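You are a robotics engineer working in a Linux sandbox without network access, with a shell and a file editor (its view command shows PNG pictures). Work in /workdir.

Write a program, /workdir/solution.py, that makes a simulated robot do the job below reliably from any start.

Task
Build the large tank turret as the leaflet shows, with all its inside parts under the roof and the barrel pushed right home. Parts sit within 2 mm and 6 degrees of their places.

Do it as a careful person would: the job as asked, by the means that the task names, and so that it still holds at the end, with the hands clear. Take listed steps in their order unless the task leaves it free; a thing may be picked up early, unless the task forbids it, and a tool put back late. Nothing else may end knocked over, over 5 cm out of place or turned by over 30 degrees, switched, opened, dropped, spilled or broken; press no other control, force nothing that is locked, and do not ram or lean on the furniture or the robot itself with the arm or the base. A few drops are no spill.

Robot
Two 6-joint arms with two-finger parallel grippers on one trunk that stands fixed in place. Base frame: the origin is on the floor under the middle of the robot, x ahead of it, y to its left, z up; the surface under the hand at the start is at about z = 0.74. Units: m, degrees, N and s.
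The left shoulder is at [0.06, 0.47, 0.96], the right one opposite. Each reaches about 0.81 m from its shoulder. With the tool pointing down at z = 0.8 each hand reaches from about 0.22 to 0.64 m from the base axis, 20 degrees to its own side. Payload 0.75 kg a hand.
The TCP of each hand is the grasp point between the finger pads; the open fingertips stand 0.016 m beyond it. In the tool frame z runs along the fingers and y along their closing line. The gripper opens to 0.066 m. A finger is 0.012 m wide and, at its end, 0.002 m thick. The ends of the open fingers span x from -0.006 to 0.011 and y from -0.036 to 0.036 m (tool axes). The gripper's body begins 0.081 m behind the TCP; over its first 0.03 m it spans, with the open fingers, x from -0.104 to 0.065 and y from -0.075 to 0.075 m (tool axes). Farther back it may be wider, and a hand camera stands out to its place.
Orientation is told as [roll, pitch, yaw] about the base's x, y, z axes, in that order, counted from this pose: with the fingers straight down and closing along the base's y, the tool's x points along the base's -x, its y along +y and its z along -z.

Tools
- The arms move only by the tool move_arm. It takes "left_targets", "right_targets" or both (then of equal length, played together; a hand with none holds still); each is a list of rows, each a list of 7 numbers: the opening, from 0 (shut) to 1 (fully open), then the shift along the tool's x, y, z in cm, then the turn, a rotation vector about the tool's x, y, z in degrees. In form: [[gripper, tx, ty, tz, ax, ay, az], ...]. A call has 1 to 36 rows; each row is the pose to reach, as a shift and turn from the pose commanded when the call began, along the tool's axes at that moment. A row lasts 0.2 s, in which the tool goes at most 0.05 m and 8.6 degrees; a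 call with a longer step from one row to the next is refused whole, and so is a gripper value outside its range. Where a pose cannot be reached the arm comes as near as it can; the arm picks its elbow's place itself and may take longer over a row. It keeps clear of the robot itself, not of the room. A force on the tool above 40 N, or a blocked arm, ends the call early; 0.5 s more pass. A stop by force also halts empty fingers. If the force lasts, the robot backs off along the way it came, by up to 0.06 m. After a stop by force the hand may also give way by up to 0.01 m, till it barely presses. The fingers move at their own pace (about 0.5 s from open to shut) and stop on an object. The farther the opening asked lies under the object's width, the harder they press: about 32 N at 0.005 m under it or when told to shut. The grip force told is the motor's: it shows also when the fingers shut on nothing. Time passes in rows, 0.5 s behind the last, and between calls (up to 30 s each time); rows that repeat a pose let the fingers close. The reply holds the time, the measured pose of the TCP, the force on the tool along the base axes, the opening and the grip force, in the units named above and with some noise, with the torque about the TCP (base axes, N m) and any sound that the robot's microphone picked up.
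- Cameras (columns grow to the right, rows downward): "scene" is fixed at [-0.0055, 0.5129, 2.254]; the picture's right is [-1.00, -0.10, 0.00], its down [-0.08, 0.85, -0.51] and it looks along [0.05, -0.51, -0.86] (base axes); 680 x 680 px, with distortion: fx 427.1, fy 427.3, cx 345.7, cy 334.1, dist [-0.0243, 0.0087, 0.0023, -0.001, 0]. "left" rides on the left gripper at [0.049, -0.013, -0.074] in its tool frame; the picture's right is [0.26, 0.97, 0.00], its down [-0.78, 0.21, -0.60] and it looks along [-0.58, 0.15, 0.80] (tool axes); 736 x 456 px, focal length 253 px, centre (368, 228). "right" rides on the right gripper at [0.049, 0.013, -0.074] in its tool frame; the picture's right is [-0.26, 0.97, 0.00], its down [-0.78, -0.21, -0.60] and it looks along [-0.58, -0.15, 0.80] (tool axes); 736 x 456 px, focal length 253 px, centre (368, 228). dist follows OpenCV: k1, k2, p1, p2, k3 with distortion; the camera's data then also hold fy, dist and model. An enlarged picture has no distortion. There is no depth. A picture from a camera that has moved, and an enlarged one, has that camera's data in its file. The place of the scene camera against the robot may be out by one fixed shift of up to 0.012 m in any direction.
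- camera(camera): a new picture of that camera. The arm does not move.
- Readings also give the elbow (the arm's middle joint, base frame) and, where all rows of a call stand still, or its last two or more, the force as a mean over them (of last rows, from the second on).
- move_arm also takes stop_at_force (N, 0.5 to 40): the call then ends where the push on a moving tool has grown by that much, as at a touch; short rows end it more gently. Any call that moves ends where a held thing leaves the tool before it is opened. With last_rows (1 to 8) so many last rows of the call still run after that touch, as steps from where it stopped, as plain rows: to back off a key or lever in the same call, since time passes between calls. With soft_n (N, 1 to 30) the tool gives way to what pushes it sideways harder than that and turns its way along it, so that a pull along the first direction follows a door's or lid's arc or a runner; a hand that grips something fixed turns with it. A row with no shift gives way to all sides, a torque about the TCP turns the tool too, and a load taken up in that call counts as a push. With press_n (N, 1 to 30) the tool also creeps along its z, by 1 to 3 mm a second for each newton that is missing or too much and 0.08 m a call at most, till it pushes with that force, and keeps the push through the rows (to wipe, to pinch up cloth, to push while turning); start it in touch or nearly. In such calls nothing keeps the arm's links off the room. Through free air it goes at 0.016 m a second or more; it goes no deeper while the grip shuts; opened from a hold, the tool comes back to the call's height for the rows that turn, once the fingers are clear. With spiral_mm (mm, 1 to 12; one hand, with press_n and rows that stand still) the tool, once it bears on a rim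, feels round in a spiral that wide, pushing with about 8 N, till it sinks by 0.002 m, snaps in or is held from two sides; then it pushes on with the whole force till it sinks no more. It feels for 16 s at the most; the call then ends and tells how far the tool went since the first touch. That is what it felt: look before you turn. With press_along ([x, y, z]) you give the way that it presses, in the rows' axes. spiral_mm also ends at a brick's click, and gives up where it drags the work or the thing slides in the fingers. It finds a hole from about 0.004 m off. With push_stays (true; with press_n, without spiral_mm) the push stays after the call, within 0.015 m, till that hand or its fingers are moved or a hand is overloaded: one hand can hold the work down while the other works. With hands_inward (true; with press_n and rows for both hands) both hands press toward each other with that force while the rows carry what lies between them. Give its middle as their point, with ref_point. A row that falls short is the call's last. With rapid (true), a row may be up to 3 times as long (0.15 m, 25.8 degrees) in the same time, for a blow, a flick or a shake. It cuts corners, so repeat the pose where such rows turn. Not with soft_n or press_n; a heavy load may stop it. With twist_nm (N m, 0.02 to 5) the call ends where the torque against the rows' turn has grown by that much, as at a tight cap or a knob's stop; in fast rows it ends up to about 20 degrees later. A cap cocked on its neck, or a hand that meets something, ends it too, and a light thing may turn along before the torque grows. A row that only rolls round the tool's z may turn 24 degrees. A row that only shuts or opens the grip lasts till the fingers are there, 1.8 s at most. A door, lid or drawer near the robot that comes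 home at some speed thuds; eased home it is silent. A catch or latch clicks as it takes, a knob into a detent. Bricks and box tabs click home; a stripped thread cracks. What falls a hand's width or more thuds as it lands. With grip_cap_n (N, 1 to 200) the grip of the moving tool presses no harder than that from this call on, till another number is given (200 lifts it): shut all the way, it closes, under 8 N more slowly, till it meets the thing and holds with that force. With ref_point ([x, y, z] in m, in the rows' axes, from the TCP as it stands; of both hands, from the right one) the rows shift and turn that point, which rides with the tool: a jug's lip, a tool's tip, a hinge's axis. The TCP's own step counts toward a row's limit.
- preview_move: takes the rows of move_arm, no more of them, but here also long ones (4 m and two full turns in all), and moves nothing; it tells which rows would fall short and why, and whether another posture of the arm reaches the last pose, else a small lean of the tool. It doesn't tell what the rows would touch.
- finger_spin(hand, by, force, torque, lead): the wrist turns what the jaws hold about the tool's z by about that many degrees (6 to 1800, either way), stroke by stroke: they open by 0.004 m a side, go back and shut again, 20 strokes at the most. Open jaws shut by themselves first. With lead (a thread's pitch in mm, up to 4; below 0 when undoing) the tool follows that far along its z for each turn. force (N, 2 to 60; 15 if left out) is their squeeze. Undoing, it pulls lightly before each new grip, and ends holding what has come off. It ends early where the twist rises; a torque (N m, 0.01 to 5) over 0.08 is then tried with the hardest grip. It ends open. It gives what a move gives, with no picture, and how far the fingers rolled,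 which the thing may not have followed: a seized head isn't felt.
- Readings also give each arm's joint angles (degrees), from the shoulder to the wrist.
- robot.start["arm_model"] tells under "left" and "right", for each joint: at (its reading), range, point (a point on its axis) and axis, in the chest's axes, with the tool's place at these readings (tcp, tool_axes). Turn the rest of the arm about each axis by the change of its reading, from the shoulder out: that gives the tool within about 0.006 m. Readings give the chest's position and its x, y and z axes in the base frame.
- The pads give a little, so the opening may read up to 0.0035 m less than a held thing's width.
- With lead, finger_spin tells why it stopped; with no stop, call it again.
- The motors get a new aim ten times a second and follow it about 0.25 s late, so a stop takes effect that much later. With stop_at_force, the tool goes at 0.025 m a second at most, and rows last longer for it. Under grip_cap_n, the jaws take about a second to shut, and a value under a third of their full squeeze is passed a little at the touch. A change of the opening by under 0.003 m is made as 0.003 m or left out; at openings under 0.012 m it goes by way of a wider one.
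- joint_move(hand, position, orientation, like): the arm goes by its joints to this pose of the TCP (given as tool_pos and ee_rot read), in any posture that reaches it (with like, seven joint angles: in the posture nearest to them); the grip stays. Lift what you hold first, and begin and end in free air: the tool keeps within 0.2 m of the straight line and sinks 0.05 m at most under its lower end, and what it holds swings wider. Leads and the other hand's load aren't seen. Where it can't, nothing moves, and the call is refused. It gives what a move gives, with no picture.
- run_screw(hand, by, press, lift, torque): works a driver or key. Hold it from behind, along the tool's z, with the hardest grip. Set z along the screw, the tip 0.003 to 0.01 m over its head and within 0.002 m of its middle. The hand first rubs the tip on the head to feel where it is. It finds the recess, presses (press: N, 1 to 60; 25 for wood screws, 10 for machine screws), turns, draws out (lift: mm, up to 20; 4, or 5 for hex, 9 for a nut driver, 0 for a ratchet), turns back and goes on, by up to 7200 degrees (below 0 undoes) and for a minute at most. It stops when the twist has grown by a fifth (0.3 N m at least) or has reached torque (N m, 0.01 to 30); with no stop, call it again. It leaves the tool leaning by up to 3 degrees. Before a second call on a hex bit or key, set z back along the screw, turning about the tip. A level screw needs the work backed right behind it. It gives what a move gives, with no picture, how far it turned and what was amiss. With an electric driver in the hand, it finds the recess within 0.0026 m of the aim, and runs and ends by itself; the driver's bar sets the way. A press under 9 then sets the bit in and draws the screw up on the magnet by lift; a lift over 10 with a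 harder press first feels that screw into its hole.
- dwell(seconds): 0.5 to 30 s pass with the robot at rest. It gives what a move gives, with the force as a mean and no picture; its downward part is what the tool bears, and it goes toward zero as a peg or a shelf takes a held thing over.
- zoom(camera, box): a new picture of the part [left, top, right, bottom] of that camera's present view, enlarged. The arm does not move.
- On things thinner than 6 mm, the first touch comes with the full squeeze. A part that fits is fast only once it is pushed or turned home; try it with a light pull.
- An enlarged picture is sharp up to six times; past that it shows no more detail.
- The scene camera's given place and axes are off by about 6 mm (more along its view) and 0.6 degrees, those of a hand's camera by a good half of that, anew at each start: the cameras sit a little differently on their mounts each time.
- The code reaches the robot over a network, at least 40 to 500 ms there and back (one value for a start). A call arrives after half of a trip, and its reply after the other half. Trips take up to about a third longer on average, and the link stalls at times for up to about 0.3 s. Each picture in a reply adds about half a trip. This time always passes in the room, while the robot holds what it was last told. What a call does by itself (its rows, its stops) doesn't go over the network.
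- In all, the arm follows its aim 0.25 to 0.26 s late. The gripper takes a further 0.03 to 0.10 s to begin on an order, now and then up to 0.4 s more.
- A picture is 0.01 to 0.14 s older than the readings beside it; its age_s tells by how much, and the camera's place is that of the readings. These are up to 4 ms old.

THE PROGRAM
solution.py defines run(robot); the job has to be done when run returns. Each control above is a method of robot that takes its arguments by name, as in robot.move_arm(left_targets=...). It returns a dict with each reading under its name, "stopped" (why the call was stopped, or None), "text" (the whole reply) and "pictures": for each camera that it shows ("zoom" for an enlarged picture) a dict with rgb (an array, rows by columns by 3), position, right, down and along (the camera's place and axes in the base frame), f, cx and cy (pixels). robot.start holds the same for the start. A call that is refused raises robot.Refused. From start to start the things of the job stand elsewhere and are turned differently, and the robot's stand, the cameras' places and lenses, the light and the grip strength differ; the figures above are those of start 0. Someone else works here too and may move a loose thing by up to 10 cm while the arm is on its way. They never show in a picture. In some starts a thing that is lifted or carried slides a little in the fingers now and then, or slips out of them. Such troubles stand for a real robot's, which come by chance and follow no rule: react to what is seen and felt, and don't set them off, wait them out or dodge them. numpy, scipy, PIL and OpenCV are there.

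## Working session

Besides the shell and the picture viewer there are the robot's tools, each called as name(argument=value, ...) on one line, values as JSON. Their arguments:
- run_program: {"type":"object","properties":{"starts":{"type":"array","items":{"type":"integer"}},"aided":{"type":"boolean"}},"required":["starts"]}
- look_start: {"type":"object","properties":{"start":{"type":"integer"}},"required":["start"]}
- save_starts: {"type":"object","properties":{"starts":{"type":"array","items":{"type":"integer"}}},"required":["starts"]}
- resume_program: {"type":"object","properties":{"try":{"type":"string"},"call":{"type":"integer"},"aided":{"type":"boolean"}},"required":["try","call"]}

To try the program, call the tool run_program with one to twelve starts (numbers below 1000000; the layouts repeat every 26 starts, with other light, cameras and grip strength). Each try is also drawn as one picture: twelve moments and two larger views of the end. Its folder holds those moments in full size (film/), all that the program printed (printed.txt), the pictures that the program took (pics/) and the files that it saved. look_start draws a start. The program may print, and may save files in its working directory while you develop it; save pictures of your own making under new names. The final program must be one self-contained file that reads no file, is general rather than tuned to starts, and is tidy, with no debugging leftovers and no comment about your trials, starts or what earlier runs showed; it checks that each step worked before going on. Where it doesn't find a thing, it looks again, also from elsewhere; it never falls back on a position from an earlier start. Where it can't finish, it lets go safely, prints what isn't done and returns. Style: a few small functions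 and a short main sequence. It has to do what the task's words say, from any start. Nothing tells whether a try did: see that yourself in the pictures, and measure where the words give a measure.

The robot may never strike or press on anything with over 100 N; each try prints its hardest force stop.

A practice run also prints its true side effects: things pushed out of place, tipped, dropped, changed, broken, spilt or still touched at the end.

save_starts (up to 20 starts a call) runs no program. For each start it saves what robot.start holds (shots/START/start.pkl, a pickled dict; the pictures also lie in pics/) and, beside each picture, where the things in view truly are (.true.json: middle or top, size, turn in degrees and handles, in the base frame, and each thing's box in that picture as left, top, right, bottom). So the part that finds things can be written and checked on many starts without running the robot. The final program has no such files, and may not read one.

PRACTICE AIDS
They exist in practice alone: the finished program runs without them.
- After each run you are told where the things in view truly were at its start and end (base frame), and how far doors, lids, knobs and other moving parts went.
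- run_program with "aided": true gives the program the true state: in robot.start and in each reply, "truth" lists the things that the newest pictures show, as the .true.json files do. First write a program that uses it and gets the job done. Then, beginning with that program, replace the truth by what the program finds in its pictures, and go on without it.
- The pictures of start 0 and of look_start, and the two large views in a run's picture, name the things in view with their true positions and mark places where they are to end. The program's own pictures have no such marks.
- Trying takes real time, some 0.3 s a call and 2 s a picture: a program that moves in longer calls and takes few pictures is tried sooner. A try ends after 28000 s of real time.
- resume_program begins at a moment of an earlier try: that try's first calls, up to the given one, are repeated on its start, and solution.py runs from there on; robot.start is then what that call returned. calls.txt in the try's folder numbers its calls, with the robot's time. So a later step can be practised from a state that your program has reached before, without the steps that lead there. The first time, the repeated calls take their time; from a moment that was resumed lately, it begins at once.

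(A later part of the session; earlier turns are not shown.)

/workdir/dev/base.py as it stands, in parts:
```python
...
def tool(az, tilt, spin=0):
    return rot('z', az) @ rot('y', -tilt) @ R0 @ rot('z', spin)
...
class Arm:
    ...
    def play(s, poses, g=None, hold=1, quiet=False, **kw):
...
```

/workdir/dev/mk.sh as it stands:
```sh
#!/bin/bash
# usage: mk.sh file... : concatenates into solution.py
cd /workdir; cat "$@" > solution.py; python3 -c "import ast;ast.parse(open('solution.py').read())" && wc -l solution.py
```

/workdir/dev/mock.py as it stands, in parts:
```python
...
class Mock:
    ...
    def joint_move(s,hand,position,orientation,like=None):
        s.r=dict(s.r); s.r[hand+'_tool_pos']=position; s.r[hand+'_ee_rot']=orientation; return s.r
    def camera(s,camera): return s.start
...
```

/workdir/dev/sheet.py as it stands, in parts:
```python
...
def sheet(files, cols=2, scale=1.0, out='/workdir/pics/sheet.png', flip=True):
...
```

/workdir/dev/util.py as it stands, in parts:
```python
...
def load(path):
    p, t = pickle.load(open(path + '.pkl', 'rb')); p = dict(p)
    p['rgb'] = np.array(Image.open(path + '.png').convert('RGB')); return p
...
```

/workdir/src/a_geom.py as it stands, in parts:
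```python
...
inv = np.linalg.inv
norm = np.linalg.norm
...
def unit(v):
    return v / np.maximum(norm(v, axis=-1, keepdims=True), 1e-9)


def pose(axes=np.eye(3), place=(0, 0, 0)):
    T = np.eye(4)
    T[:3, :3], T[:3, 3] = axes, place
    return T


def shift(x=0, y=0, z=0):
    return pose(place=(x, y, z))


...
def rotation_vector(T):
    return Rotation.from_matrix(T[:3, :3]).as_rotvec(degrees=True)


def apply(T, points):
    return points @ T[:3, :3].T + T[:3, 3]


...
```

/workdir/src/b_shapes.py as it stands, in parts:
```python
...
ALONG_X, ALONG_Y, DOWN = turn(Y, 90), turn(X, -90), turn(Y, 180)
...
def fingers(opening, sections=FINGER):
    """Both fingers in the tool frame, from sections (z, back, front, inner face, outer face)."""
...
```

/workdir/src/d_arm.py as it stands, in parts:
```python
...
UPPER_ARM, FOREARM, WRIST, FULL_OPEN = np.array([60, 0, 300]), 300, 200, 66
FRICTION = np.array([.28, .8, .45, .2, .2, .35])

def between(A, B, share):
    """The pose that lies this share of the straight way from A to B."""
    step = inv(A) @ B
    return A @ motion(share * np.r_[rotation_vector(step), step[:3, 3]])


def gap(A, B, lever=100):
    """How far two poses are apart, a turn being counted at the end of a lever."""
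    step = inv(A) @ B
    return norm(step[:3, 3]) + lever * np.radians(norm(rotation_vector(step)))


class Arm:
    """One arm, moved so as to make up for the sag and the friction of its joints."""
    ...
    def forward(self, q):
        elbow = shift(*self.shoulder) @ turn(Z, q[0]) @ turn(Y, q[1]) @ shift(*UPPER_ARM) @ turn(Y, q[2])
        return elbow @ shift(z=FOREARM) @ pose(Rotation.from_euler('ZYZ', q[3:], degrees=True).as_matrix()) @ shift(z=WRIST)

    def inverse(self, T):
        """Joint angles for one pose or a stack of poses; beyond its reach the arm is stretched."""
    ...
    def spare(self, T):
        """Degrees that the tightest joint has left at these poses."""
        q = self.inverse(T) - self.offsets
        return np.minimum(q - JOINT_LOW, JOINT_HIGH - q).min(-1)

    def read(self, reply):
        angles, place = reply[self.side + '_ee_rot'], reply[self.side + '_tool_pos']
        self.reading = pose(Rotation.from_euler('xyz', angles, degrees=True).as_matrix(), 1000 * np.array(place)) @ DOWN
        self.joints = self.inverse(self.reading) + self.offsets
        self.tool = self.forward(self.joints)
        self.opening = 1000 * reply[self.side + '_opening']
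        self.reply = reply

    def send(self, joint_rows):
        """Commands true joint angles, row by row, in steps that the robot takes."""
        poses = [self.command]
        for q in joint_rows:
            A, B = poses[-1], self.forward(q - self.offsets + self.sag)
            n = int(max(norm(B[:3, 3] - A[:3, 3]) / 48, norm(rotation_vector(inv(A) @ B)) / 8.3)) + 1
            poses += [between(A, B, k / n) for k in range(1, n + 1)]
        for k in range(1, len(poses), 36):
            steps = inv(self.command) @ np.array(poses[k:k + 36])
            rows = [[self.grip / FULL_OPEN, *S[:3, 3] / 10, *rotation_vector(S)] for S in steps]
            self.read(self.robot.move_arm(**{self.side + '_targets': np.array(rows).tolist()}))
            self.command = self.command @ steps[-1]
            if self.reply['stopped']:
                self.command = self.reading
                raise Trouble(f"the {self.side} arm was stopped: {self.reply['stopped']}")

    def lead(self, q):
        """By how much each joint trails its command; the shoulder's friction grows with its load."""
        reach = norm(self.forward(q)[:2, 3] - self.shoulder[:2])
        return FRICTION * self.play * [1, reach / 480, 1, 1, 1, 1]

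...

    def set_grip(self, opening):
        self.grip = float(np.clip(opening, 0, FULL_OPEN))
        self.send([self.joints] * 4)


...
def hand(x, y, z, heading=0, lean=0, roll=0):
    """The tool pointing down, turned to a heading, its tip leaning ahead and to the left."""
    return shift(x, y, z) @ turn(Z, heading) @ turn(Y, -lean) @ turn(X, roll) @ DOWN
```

run_program(starts=[3], aided=true)

```text
start 3: the program ran to its end; ended at 142 s after 60 calls; force stops 0; side effects: none; picture: runs/014_start3/film.png
truly, at the start (base frame, m): model breech middle [0.441, 0.353, 0.766], turned -99.0 degrees; model radio middle [0.631, 0.194, 0.761], turned 58.0 degrees; stowage rack middle [0.327, 0.108, 0.761], turned -73.0 degrees; round turret seat middle [0.441, 0.091, 0.761], turned -50.0 degrees; round turret seat middle [0.435, 0.047, 0.761], turned -13.0 degrees; turret roof middle [0.566, 0.35, 0.76], turned -116.0 degrees; turret cupola middle [0.517, -0.288, 0.759], turned 120.0 degrees; wide cupola hatch middle [0.512, -0.358, 0.758], turned 96.0 degrees; small roof hatch middle [0.536, -0.172, 0.757], turned -116.0 degrees; turret mantlet middle [0.577, -0.111, 0.763], turned 11.0 degrees; model barrel middle [0.349, -0.062, 0.754], turned 72.0 degrees; turret project board middle [0.485, 0.0, 0.752], turned -90.0 degrees; large turret shell middle [0.54, 0.049, 0.773], turned -90.0 degrees
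truly, at the end (base frame, m): model breech middle [0.441, 0.353, 0.766], turned -99.0 degrees; model radio middle [0.631, 0.194, 0.761], turned 58.0 degrees; stowage rack middle [0.327, 0.108, 0.761], turned -73.0 degrees; round turret seat middle [0.441, 0.091, 0.761], turned -50.0 degrees; round turret seat middle [0.435, 0.047, 0.761], turned -13.0 degrees; turret roof middle [0.566, 0.35, 0.76], turned -116.0 degrees; turret cupola middle [0.517, -0.288, 0.759], turned 120.0 degrees; wide cupola hatch middle [0.512, -0.358, 0.758], turned 96.0 degrees; small roof hatch middle [0.536, -0.172, 0.757], turned -116.0 degrees; turret mantlet middle [0.577, -0.111, 0.763], turned 11.0 degrees; model barrel middle [0.349, -0.062, 0.754], turned 72.0 degrees; large turret shell middle [0.54, 0.049, 0.773], turned -90.0 degrees; turret project board middle [0.485, 0.0, 0.752], turned -90.0 degrees; turret leaflet middle [0.813, 0.124, 0.873], turned -94.0 degrees
.07  0.12  0.14  0.19]
  down [ 1.00 -1.20  1.70 -0.37 -0.25 -0.00] [-0.06 -0.41  0.16  0.45 -0.34 -0.29] [ 0.78  1.00  0.66  1.83  1.13  0.56]
travel [-1.20 -2.60  1.00 -0.29 -0.12 -0.30] [-0.06 -0.24  0.07  0.45 -0.32 -0.29] [ 0.78  1.11  0.55  1.83  1.09  0.56]
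   fix [-0.80 -2.70 -0.30 -0.29 -0.12 -0.30]
   fix [-0.40 -0.30 -0.60 -0.42  0.04  0.40]
   fix [ 0.50 -0.50  0.10 -0.23 -0.19  0.00]
   fix [-0.60 -0.50 -1.50  0.09  0.21 -0.20]
  down [ 0.70 -1.20  0.30 -0.08 -0.06 -0.20]
  small rms [ 1.10  0.51  1.02  0.21  0.27  0.15]
  down [-1.60  0.40  0.20  0.02  0.28 -0.00] [ 0.18 -0.27 -0.17  1.48  0.12 -0.99] [ 0.46  1.01  1.14  1.06  1.24  0.87]
travel [ 2.20  6.00 -3.20  1.30  0.20  0.57] [ 0.18 -0.46 -0.06  0.98 -0.25 -0.58] [ 0.46  0.89  1.26  2.00  2.00  1.45]
   fix [ 2.00  3.70 -1.20  0.50 -0.20  0.33]
   fix [ 2.90 -0.10  1.40 -0.20 -0.39  0.07]
   fix [ 0.30  1.30  0.30  0.10  0.20  0.37]
   fix [-0.10  1.60  0.00  0.50 -0.10 -0.38]
  down [-0.40  0.50 -0.50  0.20 -0.00 -0.20]
  small rms [ 0.58  1.23  0.67  0.21  0.28  0.27]
  down [ 0.10  0.30 -0.90  0.20  0.20  0.17] [-0.02 -0.51  0.25  0.30 -0.50 -0.07] [ 0.89  0.74  0.69  1.32  0.76  1.29]
travel [-0.70 -1.70  2.20 -0.50 -0.20 -0.00] [-0.02 -0.31  0.13  0.30 -0.34 -0.07] [ 0.89  0.87  0.56  1.32  0.40  1.29]
   fix [-0.80 -0.30 -0.90 -0.00 -0.00  0.20]
   fix [-0.90  0.50 -0.30 -0.10  0.20 -0.40]
   fix [-0.70 -1.30  0.80 -0.10  0.10  0.30]
   fix [ 1.00 -1.40  0.20 -0.20 -0.30 -0.20]
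  down [-1.00  0.40  0.20 -0.20  0.10  0.10]
  small rms [ 1.12  0.75  0.86  0.13  0.23  0.14]
  down [-0.70 -0.20  0.20 -0.10  0.10  0.10] [ 0.05 -0.40  0.06  0.41 -0.23 -0.26] [ 0.73  0.93  0.88  0.44  0.63  0.46]
time_s: 125.0
left_tool_pos: [0.4152, 0.1761, 0.88]
left_ee_rot: [0.5, 2.7, -29.1]
left_wrist_force: [-0.5, 0.3, -5.6]
left_ft_torque: [-0.07, 0.0, 0.09]
left_opening: 0.066
left_grasp_force: 0.0
left_joint angles: [39.6, 28.2, 0.0, 84.7, 0.0, 69.9, 10.5]
left_elbow: [0.2098, 0.3459, 1.1959]
right_t
   jm [ -4.00   2.80 -11.70   1.11   1.32   0.10] [ 0.03 -0.49 -0.38 -0.00  0.01  0.07]
   jm [-0.90  1.90 -9.00  0.91  0.98  0.10] [-0.01 -0.99 -0.33 -0.00 -0.13  0.10]
   jm [ 0.50  1.00 -1.40  0.24  0.21 -0.10] [-0.04 -1.11 -0.27 -0.02 -0.22  0.07]
   jm [-1.40  0.20 -3.50  0.15  0.26 -0.10] [-0.00 -1.22 -0.44  0.00 -0.09  0.04]
   jm [ 0.30 -0.30  2.20 -0.20 -0.35 -0.00] [ 0.01 -1.07 -0.48 -0.02 -0.01  0.05]
   jm [-1.70  1.40  0.30  0.19  0.12 -0.00] [ 0.01 -0.92 -0.69 -0.04 -0.05  0.07]
125.0
```

```bash
cd /workdir; cat > dev/x_ctl.py <<'E'

import pickle
def run(robot):
    a=Arm(robot,'left'); rng=np.random.default_rng(0); log={}
    T=hand(420,170,880,-30)
    a.read(robot.joint_move(hand='left',position=list(T[:3,3]/1000),orientation=list(Rotation.from_matrix((T@DOWN)[:3,:3]).as_euler('xyz',degrees=True))))
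    a.command=T; q0=a.inverse(T); sg=np.array([1,1,-1,1,1,1])
    def go(tag,rows):
        a.send([q0+r for r in rows]); log.setdefault(tag,[]).append(np.r_[a.reply['time_s'],rows[-1],a.joints-q0])
    go('x',[-2*sg]*3)
    for v in np.r_[np.arange(-2,1.5,.07),np.arange(1.5,-2,-.07)]: go('fine',[v*sg])
    for rep in range(2):
        for v in np.r_[np.arange(-2,2,.33),np.arange(2,-2,-.33)]: go('coarse',[v*sg])
    for k in range(10): go('jump',[2*sg*(-1)**k]*4)
    for k in range(10): go('ramp',[v*sg*(-1)**k for v in np.arange(-2,2.01,.2)])
    for k in range(10): go('relax',[2*sg*(-1)**k]*4+[(2-FRICTION)*sg*(-1)**k])
    for k in range(16):
        c=rng.uniform(-1,1,6); go('dither',[c+FRICTION*m*(-1)**j for j,m in enumerate([1.6,1.5,1.4,1.3,1.2,1.1,1,.9,.8,.7]) for _ in range(2)]+[c])
    pickle.dump(log,open('log.pkl','wb'))
E
dev/mk.sh src/a_geom.py src/b_shapes.py src/d_arm.py dev/x_ctl.py; python3 dev/mock.py | tail -3
```

```text
336 solution.py
```

run_program(starts=[3], aided=true)

```text
start 3: the program ran to its end; ended at 328 s after 200 calls; force stops 0; side effects: none; picture: runs/015_start3/film.png
truly, at the start (base frame, m): model breech middle [0.441, 0.353, 0.766], turned -99.0 degrees; model radio middle [0.631, 0.194, 0.761], turned 58.0 degrees; stowage rack middle [0.327, 0.108, 0.761], turned -73.0 degrees; round turret seat middle [0.441, 0.091, 0.761], turned -50.0 degrees; round turret seat middle [0.435, 0.047, 0.761], turned -13.0 degrees; turret roof middle [0.566, 0.35, 0.76], turned -116.0 degrees; turret cupola middle [0.517, -0.288, 0.759], turned 120.0 degrees; wide cupola hatch middle [0.512, -0.358, 0.758], turned 96.0 degrees; small roof hatch middle [0.536, -0.172, 0.757], turned -116.0 degrees; turret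 mantlet middle [0.577, -0.111, 0.763], turned 11.0 degrees; model barrel middle [0.349, -0.062, 0.754], turned 72.0 degrees; turret project board middle [0.485, 0.0, 0.752], turned -90.0 degrees; large turret shell middle [0.54, 0.049, 0.773], turned -90.0 degrees
truly, at the end (base frame, m): model breech middle [0.441, 0.353, 0.766], turned -99.0 degrees; model radio middle [0.631, 0.194, 0.761], turned 58.0 degrees; stowage rack middle [0.327, 0.108, 0.761], turned -73.0 degrees; round turret seat middle [0.441, 0.091, 0.761], turned -50.0 degrees; round turret seat middle [0.435, 0.047, 0.761], turned -13.0 degrees; turret roof middle [0.566, 0.35, 0.76], turned -116.0 degrees; turret cupola middle [0.517, -0.288, 0.759], turned 120.0 degrees; wide cupola hatch middle [0.512, -0.358, 0.758], turned 96.0 degrees; small roof hatch middle [0.536, -0.172, 0.757], turned -116.0 degrees; turret mantlet middle [0.577, -0.111, 0.763], turned 11.0 degrees; model barrel middle [0.349, -0.062, 0.754], turned 72.0 degrees; large turret shell middle [0.54, 0.049, 0.773], turned -90.0 degrees; turret project board middle [0.485, 0.0, 0.752], turned -90.0 degrees; turret leaflet middle [0.813, 0.124, 0.873], turned -94.0 degrees
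```

```bash
cd /workdir; python3 -c "import matplotlib; print(matplotlib.__version__)"; cat > dev/plot.py <<'E'
import numpy as np, cv2
def plot(panels,cols=3,w=440,h=260,out='/workdir/pics/plot.png'):
    "panels: list of (title,[(x,y,colour,line)])"
    W=np.full(((len(panels)+cols-1)//cols*h,cols*w,3),255,'u1')
    for k,(title,ser) in enumerate(panels):
        im=W[k//cols*h:(k//cols+1)*h,k%cols*w:(k%cols+1)*w]
        xs=np.concatenate([s[0] for s in ser]); ys=np.concatenate([s[1] for s in ser]); x0,x1,y0,y1=xs.min(),xs.max(),ys.min(),ys.max()
        f=lambda x,y: np.c_[40+(np.array(x)-x0)/(x1-x0+1e-9)*(w-50),h-20-(np.array(y)-y0)/(y1-y0+1e-9)*(h-40)].astype(int)
        for v in np.linspace(y0,y1,5):
            p=f([x0],[v])[0]; cv2.line(im,(40,int(p[1])),(w-10,int(p[1])),(225,225,225)); cv2.putText(im,'%.2f'%v,(0,int(p[1])+3),0,.35,(0,0,0))
        for v in np.linspace(x0,x1,5): cv2.putText(im,'%.2f'%v,(int(f([v],[y0])[0,0])-20,h-5),0,.35,(0,0,0))
        for x,y,c,line in ser:
            P=f(x,y)
            if line: cv2.polylines(im,[P],False,c)
            for p in P: cv2.circle(im,tuple(map(int,p)),1,c,-1)
        cv2.putText(im,title,(45,12),0,.45,(0,0,0))
    cv2.imwrite(out,W)
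E
python3 - <<'E'
import pickle,numpy as np,sys; sys.path.insert(0,'dev'); from plot import plot
np.set_printoptions(suppress=True,precision=2,floatmode='fixed',sign=' ',linewidth=200)
L={k:np.array(v) for k,v in pickle.load(open('runs/015_start3/log.pkl','rb')).items()}
plot([('q%d lag vs q'%j,[(L[t][:,7+j],L[t][:,1+j]-L[t][:,7+j],c,1) for t,c in (('fine',(200,0,0)),('coarse',(0,0,220)))]) for j in range(6)])
for t in ('jump','ramp','relax'):
    e=L[t][:,1:7]-L[t][:,7:]; print(t,e[0::2].mean(0),e[1::2].mean(0),'sd',e[2::2].std(0),e[1::2].std(0))
e=L['dither'][:,1:7]-L['dither'][:,7:]; print('dither',e.mean(0),e.std(0)); print(e[:6])
print(np.diff(L['fine'][:,0]).mean())
E
```

```text
jump [-0.28 -0.71 -1.49  0.23  0.77  0.16] [-0.03 -1.89 -0.60 -0.14  0.48 -0.37] sd [ 0.06  0.16  0.34  0.08  0.35  0.13] [ 0.14  0.12  0.39  0.15  0.38  0.20]
ramp [ 0.17 -0.38 -1.04  0.25 -0.02  0.23] [-0.39 -1.80  0.03 -0.10 -0.26 -0.44] sd [ 0.12  0.10  0.18  0.14  0.25  0.14] [ 0.06  0.13  0.22  0.04  0.20  0.18]
relax [-0.27 -1.16 -0.94  0.05  0.16  0.03] [ 0.24 -0.98 -0.75  0.05  0.31  0.07] sd [ 0.13  0.25  0.34  0.04  0.19  0.19] [ 0.13  0.40  0.58  0.06  0.31  0.17]
dither [-0.07 -0.99 -0.63  0.11  0.05 -0.04] [ 0.13  0.16  0.26  0.11  0.20  0.14]
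[[-0.30 -0.77 -0.67  0.26 -0.04 -0.21]
 [-0.10 -1.06 -0.26  0.07 -0.08 -0.02]
 [-0.30 -0.69 -0.99  0.15  0.02 -0.14]
 [-0.24 -1.15 -0.50  0.15  0.22  0.00]
 [-0.17 -0.80 -1.13  0.25  0.22 -0.13]
 [-0.10 -0.87 -0.60  0.16 -0.28 -0.25]]
1.0393939393939395Traceback (most recent call last):
  File "<string>", line 1, in <module>
    import matplotlib; print(matplotlib.__version__)
    ^^^^^^^^^^^^^^^^^
ModuleNotFoundError: No module named 'matplotlib'
```

View /workdir/pics/plot.png

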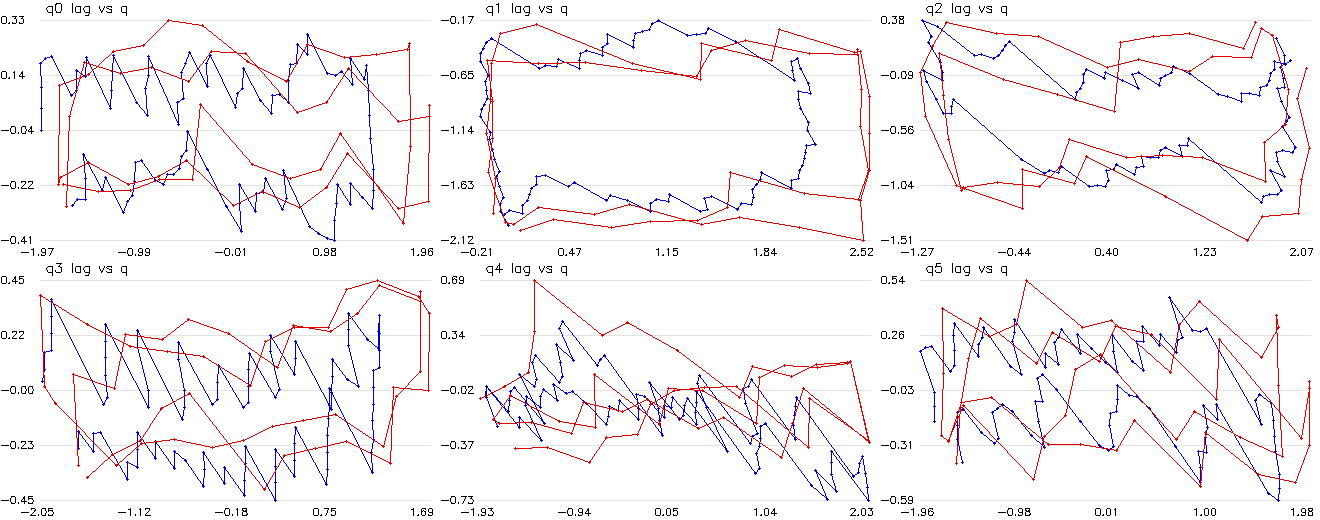

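```bash
cd /workdir; python3 - <<'E'
import re
s=open('src/d_arm.py').read()
s=s.replace("FRICTION = np.array([.28, .8, .45, .2, .2, .35])","FRICTION, JERK = np.array([.24, .75, .45, .2, .16, .28]), np.array([.1, .09, .15, .13, .15, .15])")
a=s.index("    def lead(self, q):"); b=s.index("    def set_grip")
s=s[:a]+'''    def load(self, q):
        """How the shoulder's load, and with it its sag and friction, grows with the reach."""
        return np.array([1, norm(self.forward(q)[:2, 3] - self.shoulder[:2]) / 480, 1, 1, 1, 1])

    def follow(self, path, learn=True):
        """Goes through joint angles, leading each joint against its friction, and ends with no pull on them."""
        path = np.array(path)
        ways = np.clip(np.diff(np.vstack([self.joints, path]), axis=0) / .01, -1, 1)
        rows = [q + self.load(q) * FRICTION * self.play * way for q, way in zip(path, ways)]
        self.send(rows + rows[-1:] * 2 + [path[-1]])
        if learn:
            miss = np.clip(path[-1] - self.joints, -1, 1) * np.abs(ways[-1])
            self.sag += miss * [.1, .4, .3, .1, .15, .1]
            self.play = np.clip(self.play + .06 * miss * ways[-1] / FRICTION, .5, 1.6)

    def glide(self, T, step=10, learn=True):
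        """Goes straight to a pose, by that many millimetres a row."""
        n = int(gap(self.tool, T) / step) + 1
        self.follow(self.inverse(np.array([between(self.tool, T, k / n) for k in range(1, n + 1)])), learn)

    def settle(self, T, within=.6, weights=(.6, .6, .6, 1, 1, .5)):
        """Nudges the tool to a pose. Joints stick and jerk, so only those move that do more good than harm."""
        def miss(q):
            P = self.forward(q)
            return np.r_[rotation_vector(P @ inv(T)), P[:3, 3] - T[:3, 3]] * weights

        for _ in range(10):
            now = miss(self.joints)
            if norm(now) < within:
                return True
            J = np.array([miss(self.joints + .1 * e) - now for e in np.eye(6)]).T / .1
            options = []
            for moving in list(itertools.product((0, 1), repeat=6))[1:]:
                step = np.linalg.lstsq(J * moving, -now, rcond=None)[0]
                options.append((norm(now + J @ step) ** 2 + norm(J * moving * JERK) ** 2, step))
            step = min(options, key=lambda option: option[0])[1]
            self.follow(np.linspace(self.joints, self.joints + step, int(np.abs(step).max() / .3) + 3)[1:])
        return False

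    def travel(self, T, ceiling=900):
        """Goes up, across by the joints, and down to a pose."""
        a, b = self.joints, self.inverse(T)
        z0, z1 = self.tool[2, 3], T[2, 3]
        top = max(min(ceiling, max(z0, z1) + gap(self.tool, T) / 3), min(z0, z1))
        over = [self.forward(q) for q in np.linspace(a, b, int(np.abs(b - a).max() / 4) + 2)]
        over = [shift(z=max(top - P[2, 3], 0)) @ P for P in over]
        down = [between(over[-1], T, s) for s in (.4, .7, .9, 1)]
        self.follow(self.inverse(np.array(over + down)))

    def jump(self, T):
        """Goes to a pose high above the table, which makes the commanded pose known."""
        angles = Rotation.from_matrix((T @ DOWN)[:3, :3]).as_euler('xyz', degrees=True)
        q = self.inverse(T) * [-self.sign, 1, 1, -self.sign, 1, -self.sign]
        self.read(self.robot.joint_move(hand=self.side, position=(T[:3, 3] / 1000).tolist(), orientation=angles.tolist(),
                                        like=np.insert(q, 2, 0).tolist()))
        self.command = T

'''+s[b:]
s=s.replace("self.forward(q - self.offsets + self.sag)","self.forward(q - self.offsets + self.sag * self.load(q))")
open('src/d_arm.py','w').write(s)
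E
cat > dev/cover.py <<'E'
for f in ('a_geom','b_shapes','d_arm'): exec(open('/workdir/src/%s.py'%f).read())
import pickle,sys; sys.path.insert(0,'/workdir/dev'); from mock import Mock
np.set_printoptions(suppress=True,precision=2,linewidth=200)
SURVEY=[(270,400,970,0,0,0),(400,380,970,0,12,0),(480,330,950,-10,25,0),(450,110,940,0,25,0),(330,110,970,-10,3,0),(400,150,900,-90,5,-15),(400,300,900,70,0,15)]
r=Mock(); xs,ys=np.arange(740,220,-4),np.arange(620,-620,-4); P=np.stack([*np.meshgrid(xs,ys,indexing='ij'),np.full((len(xs),len(ys)),755)],-1)
tot=0; ims=[]
for side in ('left','right'):
    a=Arm(r,side); mask=np.ones((456,736),'u1')
    F=apply(inv(a.mount),fingers(66).corners); uv=F[:,:2]/F[:,2:]*253+[368,228]
    for s in (1,-1): cv2.fillConvexPoly(mask,cv2.convexHull(np.r_[uv[fingers(66).corners[:,1]*s>0],[[368+s*400,460]]].astype('i4')),0)
    mask=cv2.erode(mask,np.ones((15,15)))
    for x,y,z,h,l,ro in SURVEY:
        T=hand(x,y*a.sign,z,h*a.sign,l,ro*a.sign); C=T@a.mount; Q=apply(inv(C),P); uv=(Q[...,:2]/np.maximum(Q[...,2:],1)*253+[368,228]).astype('f4')
        seen=cv2.remap(mask,uv,None,0)*(unit(C[:3,3]-P)[...,2]>.68); tot=tot+seen
        if side=='left': print(a.inverse(T),a.spare(T))
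cv2.imwrite('/workdir/pics/plot.png',cv2.resize(cv2.applyColorMap((np.minimum(tot,5)*51).astype('u1'),cv2.COLORMAP_JET),None,fx=3,fy=3,interpolation=0))
E
python3 dev/cover.py
```

```text
[-18.43 -23.61 130.85   0.    72.76 -18.43] 34.15117982672152
[-16.78  -5.97 115.23   4.    59.29 -18.48] 44.293600680061736
[-20.41   4.91 109.19   6.63  41.45 -14.43] 26.453176408689743
[-49.68  25.64  80.46  22.07  59.06 -58.66] 41.35786638738395
[-54.06  17.64  83.51   2.14  76.71 -44.51] 45.29381934504079
[-37.73  31.88  75.71 -13.14  81.68  55.89] 35.12329108553918
[-25.78  20.24  94.92  -1.52  79.77 -95.31] 42.2296951139441
```

View /workdir/pics/plot.png

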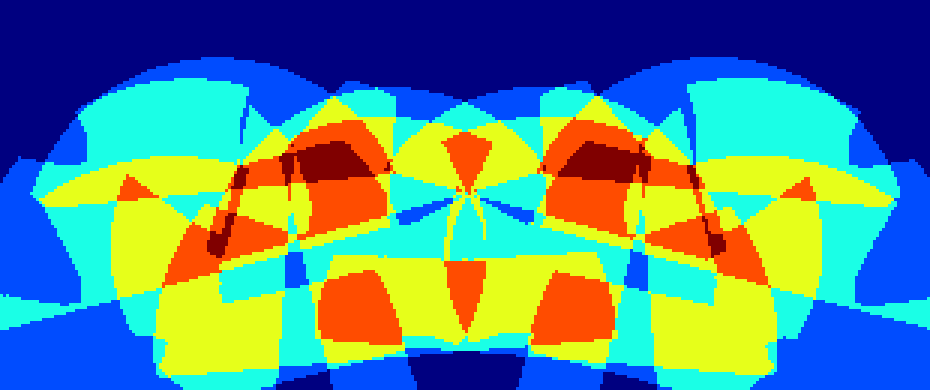

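```bash
cd /workdir; cat > dev/x_survey.py <<'E'

import pickle
SURVEY=[(260,400,970,0,0,0),(400,380,970,0,12,0),(480,330,970,-10,28,0),(460,110,970,0,27,0),(290,120,970,-10,0,0),(400,150,900,-90,5,-15),(400,300,900,70,0,15)]
def run(robot):
    arms=[Arm(robot,s) for s in ('left','right')]; log={'start':robot.start,'views':[]}
    poses=lambda a:[hand(x,y*a.sign,z,h*a.sign,l,r*a.sign) for x,y,z,h,l,r in SURVEY]
    for a in arms: a.jump(poses(a)[0])
    for a in arms:
        for k,T in enumerate(poses(a)):
            if k: a.travel(T)
            r=robot.camera(camera=a.side); log['views'].append((a.side,{k:v for k,v in a.reply.items() if k!='truth'},r))
        E=[];N=[];D=[]
        for k in range(4):
            T=hand(400+10*k,(150+20*k)*a.sign,880,-30*a.sign); a.travel(T); t=a.reply['time_s']; e0=norm(a.tool[:3,3]-T[:3,3]); a.settle(T); N.append(round(a.reply['time_s']-t)); E.append((round(e0,1),round(norm(a.tool[:2,3]-T[:2,3]),1)))
            T=shift(z=-6)@a.tool; a.glide(T,1.5); D.append(round(norm(a.tool[:2,3]-T[:2,3]),1))
        print(*E,N,*D,a.sag.round(1),a.play.round(1)) if a.side=='left' else None
        a.travel(poses(a)[0])
    pickle.dump(log,open('log.pkl','wb'))
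E
sed -i '1a import numpy; numpy.set_printoptions(legacy="1.25",suppress=True,linewidth=200)' dev/x_survey.py
dev/mk.sh src/a_geom.py src/b_shapes.py src/d_arm.py dev/x_survey.py; python3 dev/mock.py | tail -3
```

```text
356 solution.py
(0.0, 0.0) (0.0, 0.0) (0.0, 0.0) (0.0, 0.0) [0, 0, 0, 0] 0.0 0.0 0.0 0.0 [ 0. -0.  0. -0.  0.  0.] [1. 1. 1. 1. 1. 1.]
```

run_program(starts=[5,22,25,1,6,19,13,2], aided=true)

```text
start 5: the program ran to its end; ended at 201 s after 84 calls; force stops 0; side effects: none; picture: runs/016_start5/film.png
truly, at the start (base frame, m): model breech middle [0.352, 0.376, 0.766], turned -109.0 degrees; model radio middle [0.445, 0.271, 0.761], turned 24.0 degrees; stowage rack middle [0.304, 0.187, 0.753], turned 8.0 degrees; round turret seat middle [0.427, 0.499, 0.756], turned 106.0 degrees; round turret seat middle [0.387, 0.098, 0.761], turned 105.0 degrees; turret roof middle [0.554, 0.422, 0.76], turned -118.0 degrees; turret cupola middle [0.51, -0.317, 0.759], turned 172.0 degrees; wide cupola hatch middle [0.527, -0.213, 0.758], turned -158.0 degrees; small roof hatch middle [0.325, -0.229, 0.754], turned 31.0 degrees; turret mantlet middle [0.556, -0.052, 0.763], turned 121.0 degrees; model barrel middle [0.403, -0.143, 0.754], turned -171.0 degrees; large turret shell middle [0.54, 0.099, 0.773], turned -90.0 degrees; turret project board middle [0.485, 0.05, 0.752], turned -90.0 degrees
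truly, at the end (base frame, m): model breech middle [0.352, 0.376, 0.766], turned -109.0 degrees; model radio middle [0.445, 0.271, 0.761], turned 24.0 degrees; stowage rack middle [0.304, 0.187, 0.753], turned 8.0 degrees; round turret seat middle [0.427, 0.499, 0.756], turned 106.0 degrees; turret roof middle [0.554, 0.422, 0.76], turned -118.0 degrees; turret cupola middle [0.51, -0.317, 0.759], turned 172.0 degrees; small roof hatch middle [0.325, -0.229, 0.754], turned 31.0 degrees; model barrel middle [0.403, -0.143, 0.754], turned -171.0 degrees; duster middle [0.581, -0.612, 0.756], its own corners [[0.523, -0.676, 0.741], [0.483, -0.604, 0.743], [0.667, -0.594, 0.741], [0.647, -0.681, 0.741]], 27% lying open
(12.0, 0.4) (1.0, 0.5) (1.2, 0.3) (0.8, 0.4) [21, 13, 5, 0] 2.9 0.4 0.6 0.8 [-0.  -1.1 -0.6 -0.1  0.1  0. ] [1.  1.  0.9 1.1 1.  0.7]

start 22: the program ran to its end; ended at 209 s after 87 calls; force stops 0; side effects: none; picture: runs/016_start22/film.png
truly, at the start (base frame, m): model breech middle [0.686, 0.232, 0.751], turned 69.0 degrees; model radio middle [0.336, 0.296, 0.761], turned -9.0 degrees; stowage rack middle [0.448, 0.146, 0.763], turned -131.0 degrees; round turret seat middle [0.448, -0.109, 0.761], turned -89.0 degrees; round turret seat middle [0.325, 0.12, 0.753], turned -165.0 degrees; turret roof middle [0.478, 0.329, 0.76], turned 52.0 degrees; turret cupola middle [0.519, -0.362, 0.759], turned 48.0 degrees; wide cupola hatch middle [0.491, -0.272, 0.758], turned -167.0 degrees; small roof hatch middle [0.581, -0.166, 0.757], turned 13.0 degrees; turret mantlet middle [0.499, -0.174, 0.763], turned 37.0 degrees; model barrel middle [0.396, -0.161, 0.754], turned -92.0 degrees; turret project board middle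 [0.485, -0.05, 0.752], turned -90.0 degrees; large turret shell middle [0.54, -0.001, 0.773], turned -90.0 degrees
truly, at the end (base frame, m): model breech middle [0.686, 0.232, 0.751], turned 69.0 degrees; model radio middle [0.336, 0.296, 0.761], turned -9.0 degrees; turret roof middle [0.478, 0.329, 0.76], turned 52.0 degrees; turret cupola middle [0.519, -0.362, 0.759], turned 48.0 degrees; wide cupola hatch middle [0.491, -0.272, 0.758], turned -167.0 degrees; small roof hatch middle [0.581, -0.166, 0.757], turned 13.0 degrees; turret mantlet middle [0.499, -0.174, 0.763], turned 37.0 degrees; model barrel middle [0.396, -0.161, 0.754], turned -92.0 degrees
(12.0, 1.8) (3.1, 0.3) (2.5, 0.2) (0.9, 0.4) [22, 2, 16, 2] 4.0 2.0 0.9 2.0 [-0.  -1.1 -0.7 -0.   0.1  0. ] [1.  1.  0.8 1.1 0.9 1. ]

start 25: the program ran to its end; ended at 211 s after 80 calls; force stops 0; side effects: none; picture: runs/016_start25/film.png
truly, at the start (base frame, m): model breech middle [0.278, 0.308, 0.766], turned 11.0 degrees; model radio middle [0.293, 0.094, 0.761], turned 4.0 degrees; stowage rack middle [0.506, -0.158, 0.763], turned -121.0 degrees; round turret seat middle [0.262, 0.228, 0.75], turned -89.0 degrees; round turret seat middle [0.364, 0.087, 0.761], turned 51.0 degrees; turret roof middle [0.47, 0.397, 0.76], turned -114.0 degrees; turret cupola middle [0.401, -0.32, 0.759], turned 123.0 degrees; wide cupola hatch middle [0.366, -0.209, 0.758], turned -179.0 degrees; small roof hatch middle [0.277, -0.3, 0.754], turned 116.0 degrees; turret mantlet middle [0.412, -0.122, 0.763], turned -176.0 degrees; model barrel middle [0.323, -0.113, 0.764], turned -90.0 degrees; turret project board middle [0.435, 0.05, 0.752], turned -90.0 degrees; large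 turret shell middle [0.49, 0.099, 0.773], turned -90.0 degrees; turret leaflet middle [0.752, 0.086, 0.873], turned -103.0 degrees
truly, at the end (base frame, m): model breech middle [0.278, 0.308, 0.766], turned 11.0 degrees; model radio middle [0.293, 0.094, 0.761], turned 4.0 degrees; stowage rack middle [0.506, -0.158, 0.763], turned -121.0 degrees; turret roof middle [0.47, 0.397, 0.76], turned -114.0 degrees; turret cupola middle [0.401, -0.32, 0.759], turned 123.0 degrees; wide cupola hatch middle [0.366, -0.209, 0.758], turned -179.0 degrees; small roof hatch middle [0.277, -0.3, 0.754], turned 116.0 degrees; turret mantlet middle [0.412, -0.122, 0.763], turned -176.0 degrees; model barrel middle [0.323, -0.113, 0.764], turned -90.0 degrees; duster middle [0.531, -0.612, 0.756], its own corners [[0.473, -0.676, 0.741], [0.433, -0.604, 0.743], [0.618, -0.593, 0.741], [0.597, -0.681, 0.741]], 27% lying open; large turret shell middle [0.49, 0.099, 0.773], turned -90.0 degrees
(13.0, 0.8) (1.9, 0.1) (1.9, 0.3) (1.0, 0.4) [23, 2, 8, 8] 2.7 0.1 0.4 0.7 [-0.  -1.2 -0.6 -0.  -0.  -0. ] [1.  1.1 0.8 1.  1.2 1. ]

start 1: the program ran to its end; ended at 214 s after 84 calls; force stops 0; side effects: none; picture: runs/016_start1/film.png
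truly, at the start (base frame, m): model breech middle [0.287, 0.314, 0.766], turned 128.0 degrees; model radio middle [0.372, 0.21, 0.761], turned 46.0 degrees; stowage rack middle [0.299, 0.017, 0.763], turned 178.0 degrees; round turret seat middle [0.378, 0.394, 0.761], turned 68.0 degrees; round turret seat middle [0.515, -0.096, 0.761], turned 160.0 degrees; turret roof middle [0.522, 0.336, 0.76], turned -17.0 degrees; turret cupola middle [0.457, -0.25, 0.759], turned 149.0 degrees; wide cupola hatch middle [0.427, -0.394, 0.758], turned 14.0 degrees; small roof hatch middle [0.275, -0.351, 0.754], turned 9.0 degrees; turret mantlet middle [0.261, -0.238, 0.755], turned 169.0 degrees; model barrel middle [0.323, -0.163, 0.764], turned -90.0 degrees; large turret shell middle [0.49, 0.049, 0.773], turned -90.0 degrees; turret project board middle [0.435, 0.0, 0.752], turned -90.0 degrees; turret leaflet middle [0.704, -0.019, 0.873], turned -89.0 degrees; duster middle [0.531, -0.662, 0.756], its own corners [[0.473, -0.726, 0.741], [0.433, -0.654, 0.743], [0.617, -0.644, 0.741], [0.597, -0.731, 0.741]], 27% lying open
truly, at the end (base frame, m): model breech middle [0.287, 0.314, 0.766], turned 128.0 degrees; model radio middle [0.372, 0.21, 0.761], turned 46.0 degrees; stowage rack middle [0.299, 0.017, 0.763], turned 178.0 degrees; round turret seat middle [0.378, 0.394, 0.761], turned 68.0 degrees; round turret seat middle [0.515, -0.096, 0.761], turned 160.0 degrees; turret roof middle [0.522, 0.336, 0.76], turned -17.0 degrees; turret cupola middle [0.457, -0.25, 0.759], turned 149.0 degrees; wide cupola hatch middle [0.427, -0.394, 0.758], turned 14.0 degrees; small roof hatch middle [0.275, -0.351, 0.754], turned 9.0 degrees; turret mantlet middle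 [0.261, -0.238, 0.755], turned 169.0 degrees; model barrel middle [0.323, -0.163, 0.764], turned -90.0 degrees; duster middle [0.531, -0.662, 0.756], its own corners [[0.473, -0.726, 0.741], [0.433, -0.654, 0.743], [0.617, -0.644, 0.741], [0.597, -0.731, 0.741]], 27% lying open
(13.0, 3.8) (3.4, 0.0) (1.0, 0.5) (1.2, 0.2) [22, 4, 11, 2] 2.0 0.8 0.8 0.4 [ 0.  -1.1 -0.6  0.   0.  -0. ] [1.  1.  0.9 0.9 1.  1. ]

start 6: the program ran to its end; ended at 195 s after 78 calls; force stops 0; side effects: none; picture: runs/016_start6/film.png
truly, at the start (base frame, m): model breech middle [0.463, 0.39, 0.766], turned -153.0 degrees; model radio middle [0.436, 0.443, 0.761], turned 178.0 degrees; stowage rack middle [0.67, 0.255, 0.763], turned -68.0 degrees; round turret seat middle [0.369, 0.036, 0.75], turned -74.0 degrees; turret roof middle [0.624, 0.406, 0.76], turned 67.0 degrees; turret cupola middle [0.562, -0.205, 0.759], turned 86.0 degrees; wide cupola hatch middle [0.546, -0.343, 0.758], turned -151.0 degrees; small roof hatch middle [0.448, -0.32, 0.757], turned 149.0 degrees; turret mantlet middle [0.495, -0.041, 0.763], turned -25.0 degrees; model barrel middle [0.423, -0.113, 0.764], turned -90.0 degrees; turret project board middle [0.535, 0.05, 0.752], turned -90.0 degrees; large turret shell middle [0.59, 0.099, 0.773], turned -90.0 degrees
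truly, at the end (base frame, m): model breech middle [0.463, 0.39, 0.766], turned -153.0 degrees; model radio middle [0.436, 0.443, 0.761], turned 178.0 degrees; turret roof middle [0.624, 0.406, 0.76], turned 67.0 degrees; turret cupola middle [0.562, -0.205, 0.759], turned 86.0 degrees; wide cupola hatch middle [0.546, -0.343, 0.758], turned -151.0 degrees; small roof hatch middle [0.448, -0.32, 0.757], turned 149.0 degrees; turret mantlet middle [0.495, -0.041, 0.763], turned -25.0 degrees; model barrel middle [0.423, -0.113, 0.764], turned -90.0 degrees
(14.1, 0.7) (3.7, 0.3) (1.8, 0.4) (1.4, 0.5) [20, 2, 2, 6] 2.7 0.6 0.8 0.6 [-0.  -1.2 -0.6 -0.  -0.1 -0. ] [1.  1.  0.7 0.9 1.3 1. ]

start 19: the program ran to its end; ended at 171 s after 73 calls; force stops 0; side effects: none; picture: runs/016_start19/film.png
truly, at the start (base frame, m): model breech middle [0.525, 0.316, 0.766], turned -164.0 degrees; model radio middle [0.399, 0.359, 0.761], turned 140.0 degrees; stowage rack middle [0.37, 0.222, 0.759], turned 4.0 degrees; round turret seat middle [0.466, 0.27, 0.761], turned -5.0 degrees; round turret seat middle [0.44, 0.091, 0.761], turned -65.0 degrees; turret roof middle [0.662, 0.452, 0.758], turned -25.0 degrees; turret cupola middle [0.526, -0.31, 0.756], turned 98.0 degrees; wide cupola hatch middle [0.474, -0.23, 0.758], turned -44.0 degrees; small roof hatch middle [0.547, -0.118, 0.757], turned -56.0 degrees; turret mantlet middle [0.587, -0.036, 0.763], turned -28.0 degrees; model barrel middle [0.347, -0.021, 0.746], turned -103.0 degrees; large turret shell middle [0.59, 0.149, 0.773], turned -90.0 degrees; turret project board middle [0.535, 0.1, 0.752], turned -90.0 degrees
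truly, at the end (base frame, m): model breech middle [0.525, 0.316, 0.766], turned -164.0 degrees; model radio middle [0.399, 0.359, 0.761], turned 140.0 degrees; stowage rack middle [0.37, 0.222, 0.759], turned 4.0 degrees; round turret seat middle [0.466, 0.27, 0.761], turned -5.0 degrees; turret roof middle [0.662, 0.452, 0.758], turned -25.0 degrees; turret cupola middle [0.526, -0.31, 0.756], turned 98.0 degrees; wide cupola hatch middle [0.474, -0.23, 0.758], turned -44.0 degrees; small roof hatch middle [0.547, -0.118, 0.757], turned -56.0 degrees; turret mantlet middle [0.587, -0.036, 0.763], turned -28.0 degrees; model barrel middle [0.347, -0.021, 0.746], turned -103.0 degrees
(13.1, 0.2) (3.6, 0.0) (3.1, 0.1) (0.9, 0.4) [18, 4, 2, 5] 1.1 0.5 0.9 1.0 [ 0.  -1.2 -0.4  0.1 -0.   0. ] [1.  1.  0.8 1.1 1.1 1. ]

start 13: the program ran to its end; ended at 229 s after 97 calls; force stops 0; side effects: none; picture: runs/016_start13/film.png
truly, at the start (base frame, m): model breech middle [0.293, 0.345, 0.766], turned 118.0 degrees; model radio middle [0.408, 0.318, 0.761], turned 87.0 degrees; stowage rack middle [0.369, -0.05, 0.763], turned 29.0 degrees; round turret seat middle [0.327, 0.156, 0.761], turned -25.0 degrees; round turret seat middle [0.294, 0.041, 0.761], turned -113.0 degrees; turret roof middle [0.465, 0.211, 0.76], turned -4.0 degrees; turret cupola middle [0.4, -0.427, 0.759], turned 91.0 degrees; wide cupola hatch middle [0.456, -0.274, 0.758], turned 169.0 degrees; small roof hatch middle [0.523, -0.194, 0.757], turned 159.0 degrees; turret mantlet middle [0.279, -0.187, 0.759], turned 16.0 degrees; model barrel middle [0.323, -0.213, 0.764], turned -90.0 degrees; large turret shell middle [0.49, -0.001, 0.773], turned -90.0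 degrees; turret project board middle [0.435, -0.05, 0.752], turned -90.0 degrees; turret leaflet middle [0.698, -0.03, 0.873], turned -90.0 degrees
truly, at the end (base frame, m): model breech middle [0.293, 0.345, 0.766], turned 118.0 degrees; model radio middle [0.408, 0.318, 0.761], turned 87.0 degrees; stowage rack middle [0.369, -0.05, 0.763], turned 29.0 degrees; round turret seat middle [0.327, 0.156, 0.761], turned -25.0 degrees; round turret seat middle [0.294, 0.041, 0.761], turned -113.0 degrees; turret roof middle [0.465, 0.211, 0.76], turned -4.0 degrees; turret cupola middle [0.4, -0.427, 0.759], turned 91.0 degrees; wide cupola hatch middle [0.456, -0.274, 0.758], turned 169.0 degrees; small roof hatch middle [0.523, -0.194, 0.757], turned 159.0 degrees; turret mantlet middle [0.279, -0.187, 0.759], turned 16.0 degrees; model barrel middle [0.323, -0.213, 0.764], turned -90.0 degrees
(13.0, 0.7) (2.2, 0.4) (2.0, 0.6) (1.0, 0.3) [22, 9, 18, 4] 2.8 0.4 0.1 0.2 [-0.  -1.2 -0.5  0.  -0.  -0. ] [1.  1.  0.8 0.9 1.  0.9]

start 2: the program ran to its end; ended at 207 s after 81 calls; force stops 0; side effects: none; picture: runs/016_start2/film.png
truly, at the start (base frame, m): model breech middle [0.314, 0.316, 0.762], turned 142.0 degrees; model radio middle [0.436, 0.376, 0.761], turned -91.0 degrees; stowage rack middle [0.499, 0.256, 0.763], turned 156.0 degrees; round turret seat middle [0.386, 0.044, 0.761], turned -127.0 degrees; round turret seat middle [0.504, -0.14, 0.761], turned 89.0 degrees; turret roof middle [0.562, 0.389, 0.76], turned 17.0 degrees; turret cupola middle [0.53, -0.233, 0.759], turned 73.0 degrees; wide cupola hatch middle [0.46, -0.294, 0.758], turned 165.0 degrees; small roof hatch middle [0.382, -0.357, 0.755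], turned 101.0 degrees; turret mantlet middle [0.556, -0.142, 0.763], turned -130.0 degrees; model barrel middle [0.339, -0.164, 0.754], turned 107.0 degrees; turret project board middle [0.485, 0.05, 0.752], turned -90.0 degrees; large turret shell middle [0.54, 0.099, 0.773], turned -90.0 degrees
truly, at the end (base frame, m): model breech middle [0.314, 0.316, 0.762], turned 142.0 degrees; model radio middle [0.436, 0.376, 0.761], turned -91.0 degrees; stowage rack middle [0.499, 0.256, 0.763], turned 156.0 degrees; round turret seat middle [0.386, 0.044, 0.761], turned -127.0 degrees; round turret seat middle [0.504, -0.14, 0.761], turned 89.0 degrees; turret roof middle [0.562, 0.389, 0.76], turned 17.0 degrees; turret cupola middle [0.53, -0.233, 0.759], turned 73.0 degrees; wide cupola hatch middle [0.46, -0.294, 0.758], turned 165.0 degrees; small roof hatch middle [0.382, -0.357, 0.755], turned 101.0 degrees; turret mantlet middle [0.556, -0.142, 0.763], turned -130.0 degrees; model barrel middle [0.339, -0.164, 0.754], turned 107.0 degrees; duster middle [0.581, -0.612, 0.756], its own corners [[0.523, -0.676, 0.741], [0.483, -0.604, 0.743], [0.667, -0.594, 0.741], [0.647, -0.681, 0.741]], 27% lying open
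(12.9, 0.4) (2.0, 0.3) (1.4, 0.1) (0.4, 0.4) [20, 6, 2, 0] 1.9 0.9 1.3 2.4 [ 0.  -1.3 -0.4  0.  -0.1 -0. ] [1.  1.1 0.8 1.  1.1 1. ]
```

```bash
ls /workdir/runs
```

```text
003_start0
004_start0
005_start0
006_start10
007_start10
008_start10
009_start10
010_start10
011_start1
011_start2
011_start4
012_start1
013_start3
014_start3
015_start3
016_start1
016_start13
016_start19
016_start2
016_start22
016_start25
016_start5
016_start6
```

```bash
cd /workdir; python3 - <<'E'
import pickle,numpy as np,cv2
L=pickle.load(open('runs/016_start5/log.pkl','rb'))
ims=[cv2.resize(r['pictures'][s]['rgb'],None,fx=.5,fy=.5,interpolation=cv2.INTER_AREA) for s,_,r in L['views'][:12]]
cv2.imwrite('pics/sheet.png',np.vstack([np.hstack(ims[k:k+4]) for k in (0,4,8)])[...,::-1])
import glob
for f in sorted(glob.glob('runs/016*/log.pkl')):
    L=pickle.load(open(f,'rb')); T={}
    for s,_,r in L['views']:
        t=r['truth']; t=t['things'] if isinstance(t,dict) else t
        for x in t: T[x['name']]=x
    b=T['turret project board']['centre']; l=T.get('turret leaflet')
    print(f,b,l and (np.round(np.subtract(l['centre'],b),3),l['yaw']),[k for k in T if 'turret' not in k and 'model' not in k])
E
```

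```text
runs/016_start1/log.pkl [0.435, 0.0, 0.752] (array([ 0.269, -0.019,  0.121]), -89.0) ['stowage rack', 'wide cupola hatch', 'small roof hatch', 'duster']
runs/016_start13/log.pkl [0.435, -0.05, 0.752] (array([0.263, 0.02 , 0.121]), -90.0) ['stowage rack', 'wide cupola hatch', 'small roof hatch', 'duster']
runs/016_start19/log.pkl [0.535, 0.1, 0.752] (array([0.285, 0.   , 0.121]), -90.0) ['stowage rack', 'wide cupola hatch', 'small roof hatch', 'duster']
runs/016_start2/log.pkl [0.485, 0.05, 0.752] (array([ 0.287, -0.042,  0.121]), -83.0) ['stowage rack', 'wide cupola hatch', 'small roof hatch', 'duster']
runs/016_start22/log.pkl [0.485, -0.05, 0.752] (array([ 0.305, -0.037,  0.121]), -81.0) ['stowage rack', 'wide cupola hatch', 'small roof hatch', 'duster']
runs/016_start25/log.pkl [0.435, 0.05, 0.752] (array([0.317, 0.036, 0.121]), -103.0) ['stowage rack', 'wide cupola hatch', 'small roof hatch', 'duster']
runs/016_start5/log.pkl [0.485, 0.05, 0.752] (array([0.334, 0.013, 0.121]), -80.0) ['stowage rack', 'wide cupola hatch', 'small roof hatch', 'duster']
runs/016_start6/log.pkl [0.535, 0.05, 0.752] (array([ 0.31 , -0.047,  0.121]), -96.0) ['stowage rack', 'wide cupola hatch', 'small roof hatch', 'duster']
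```

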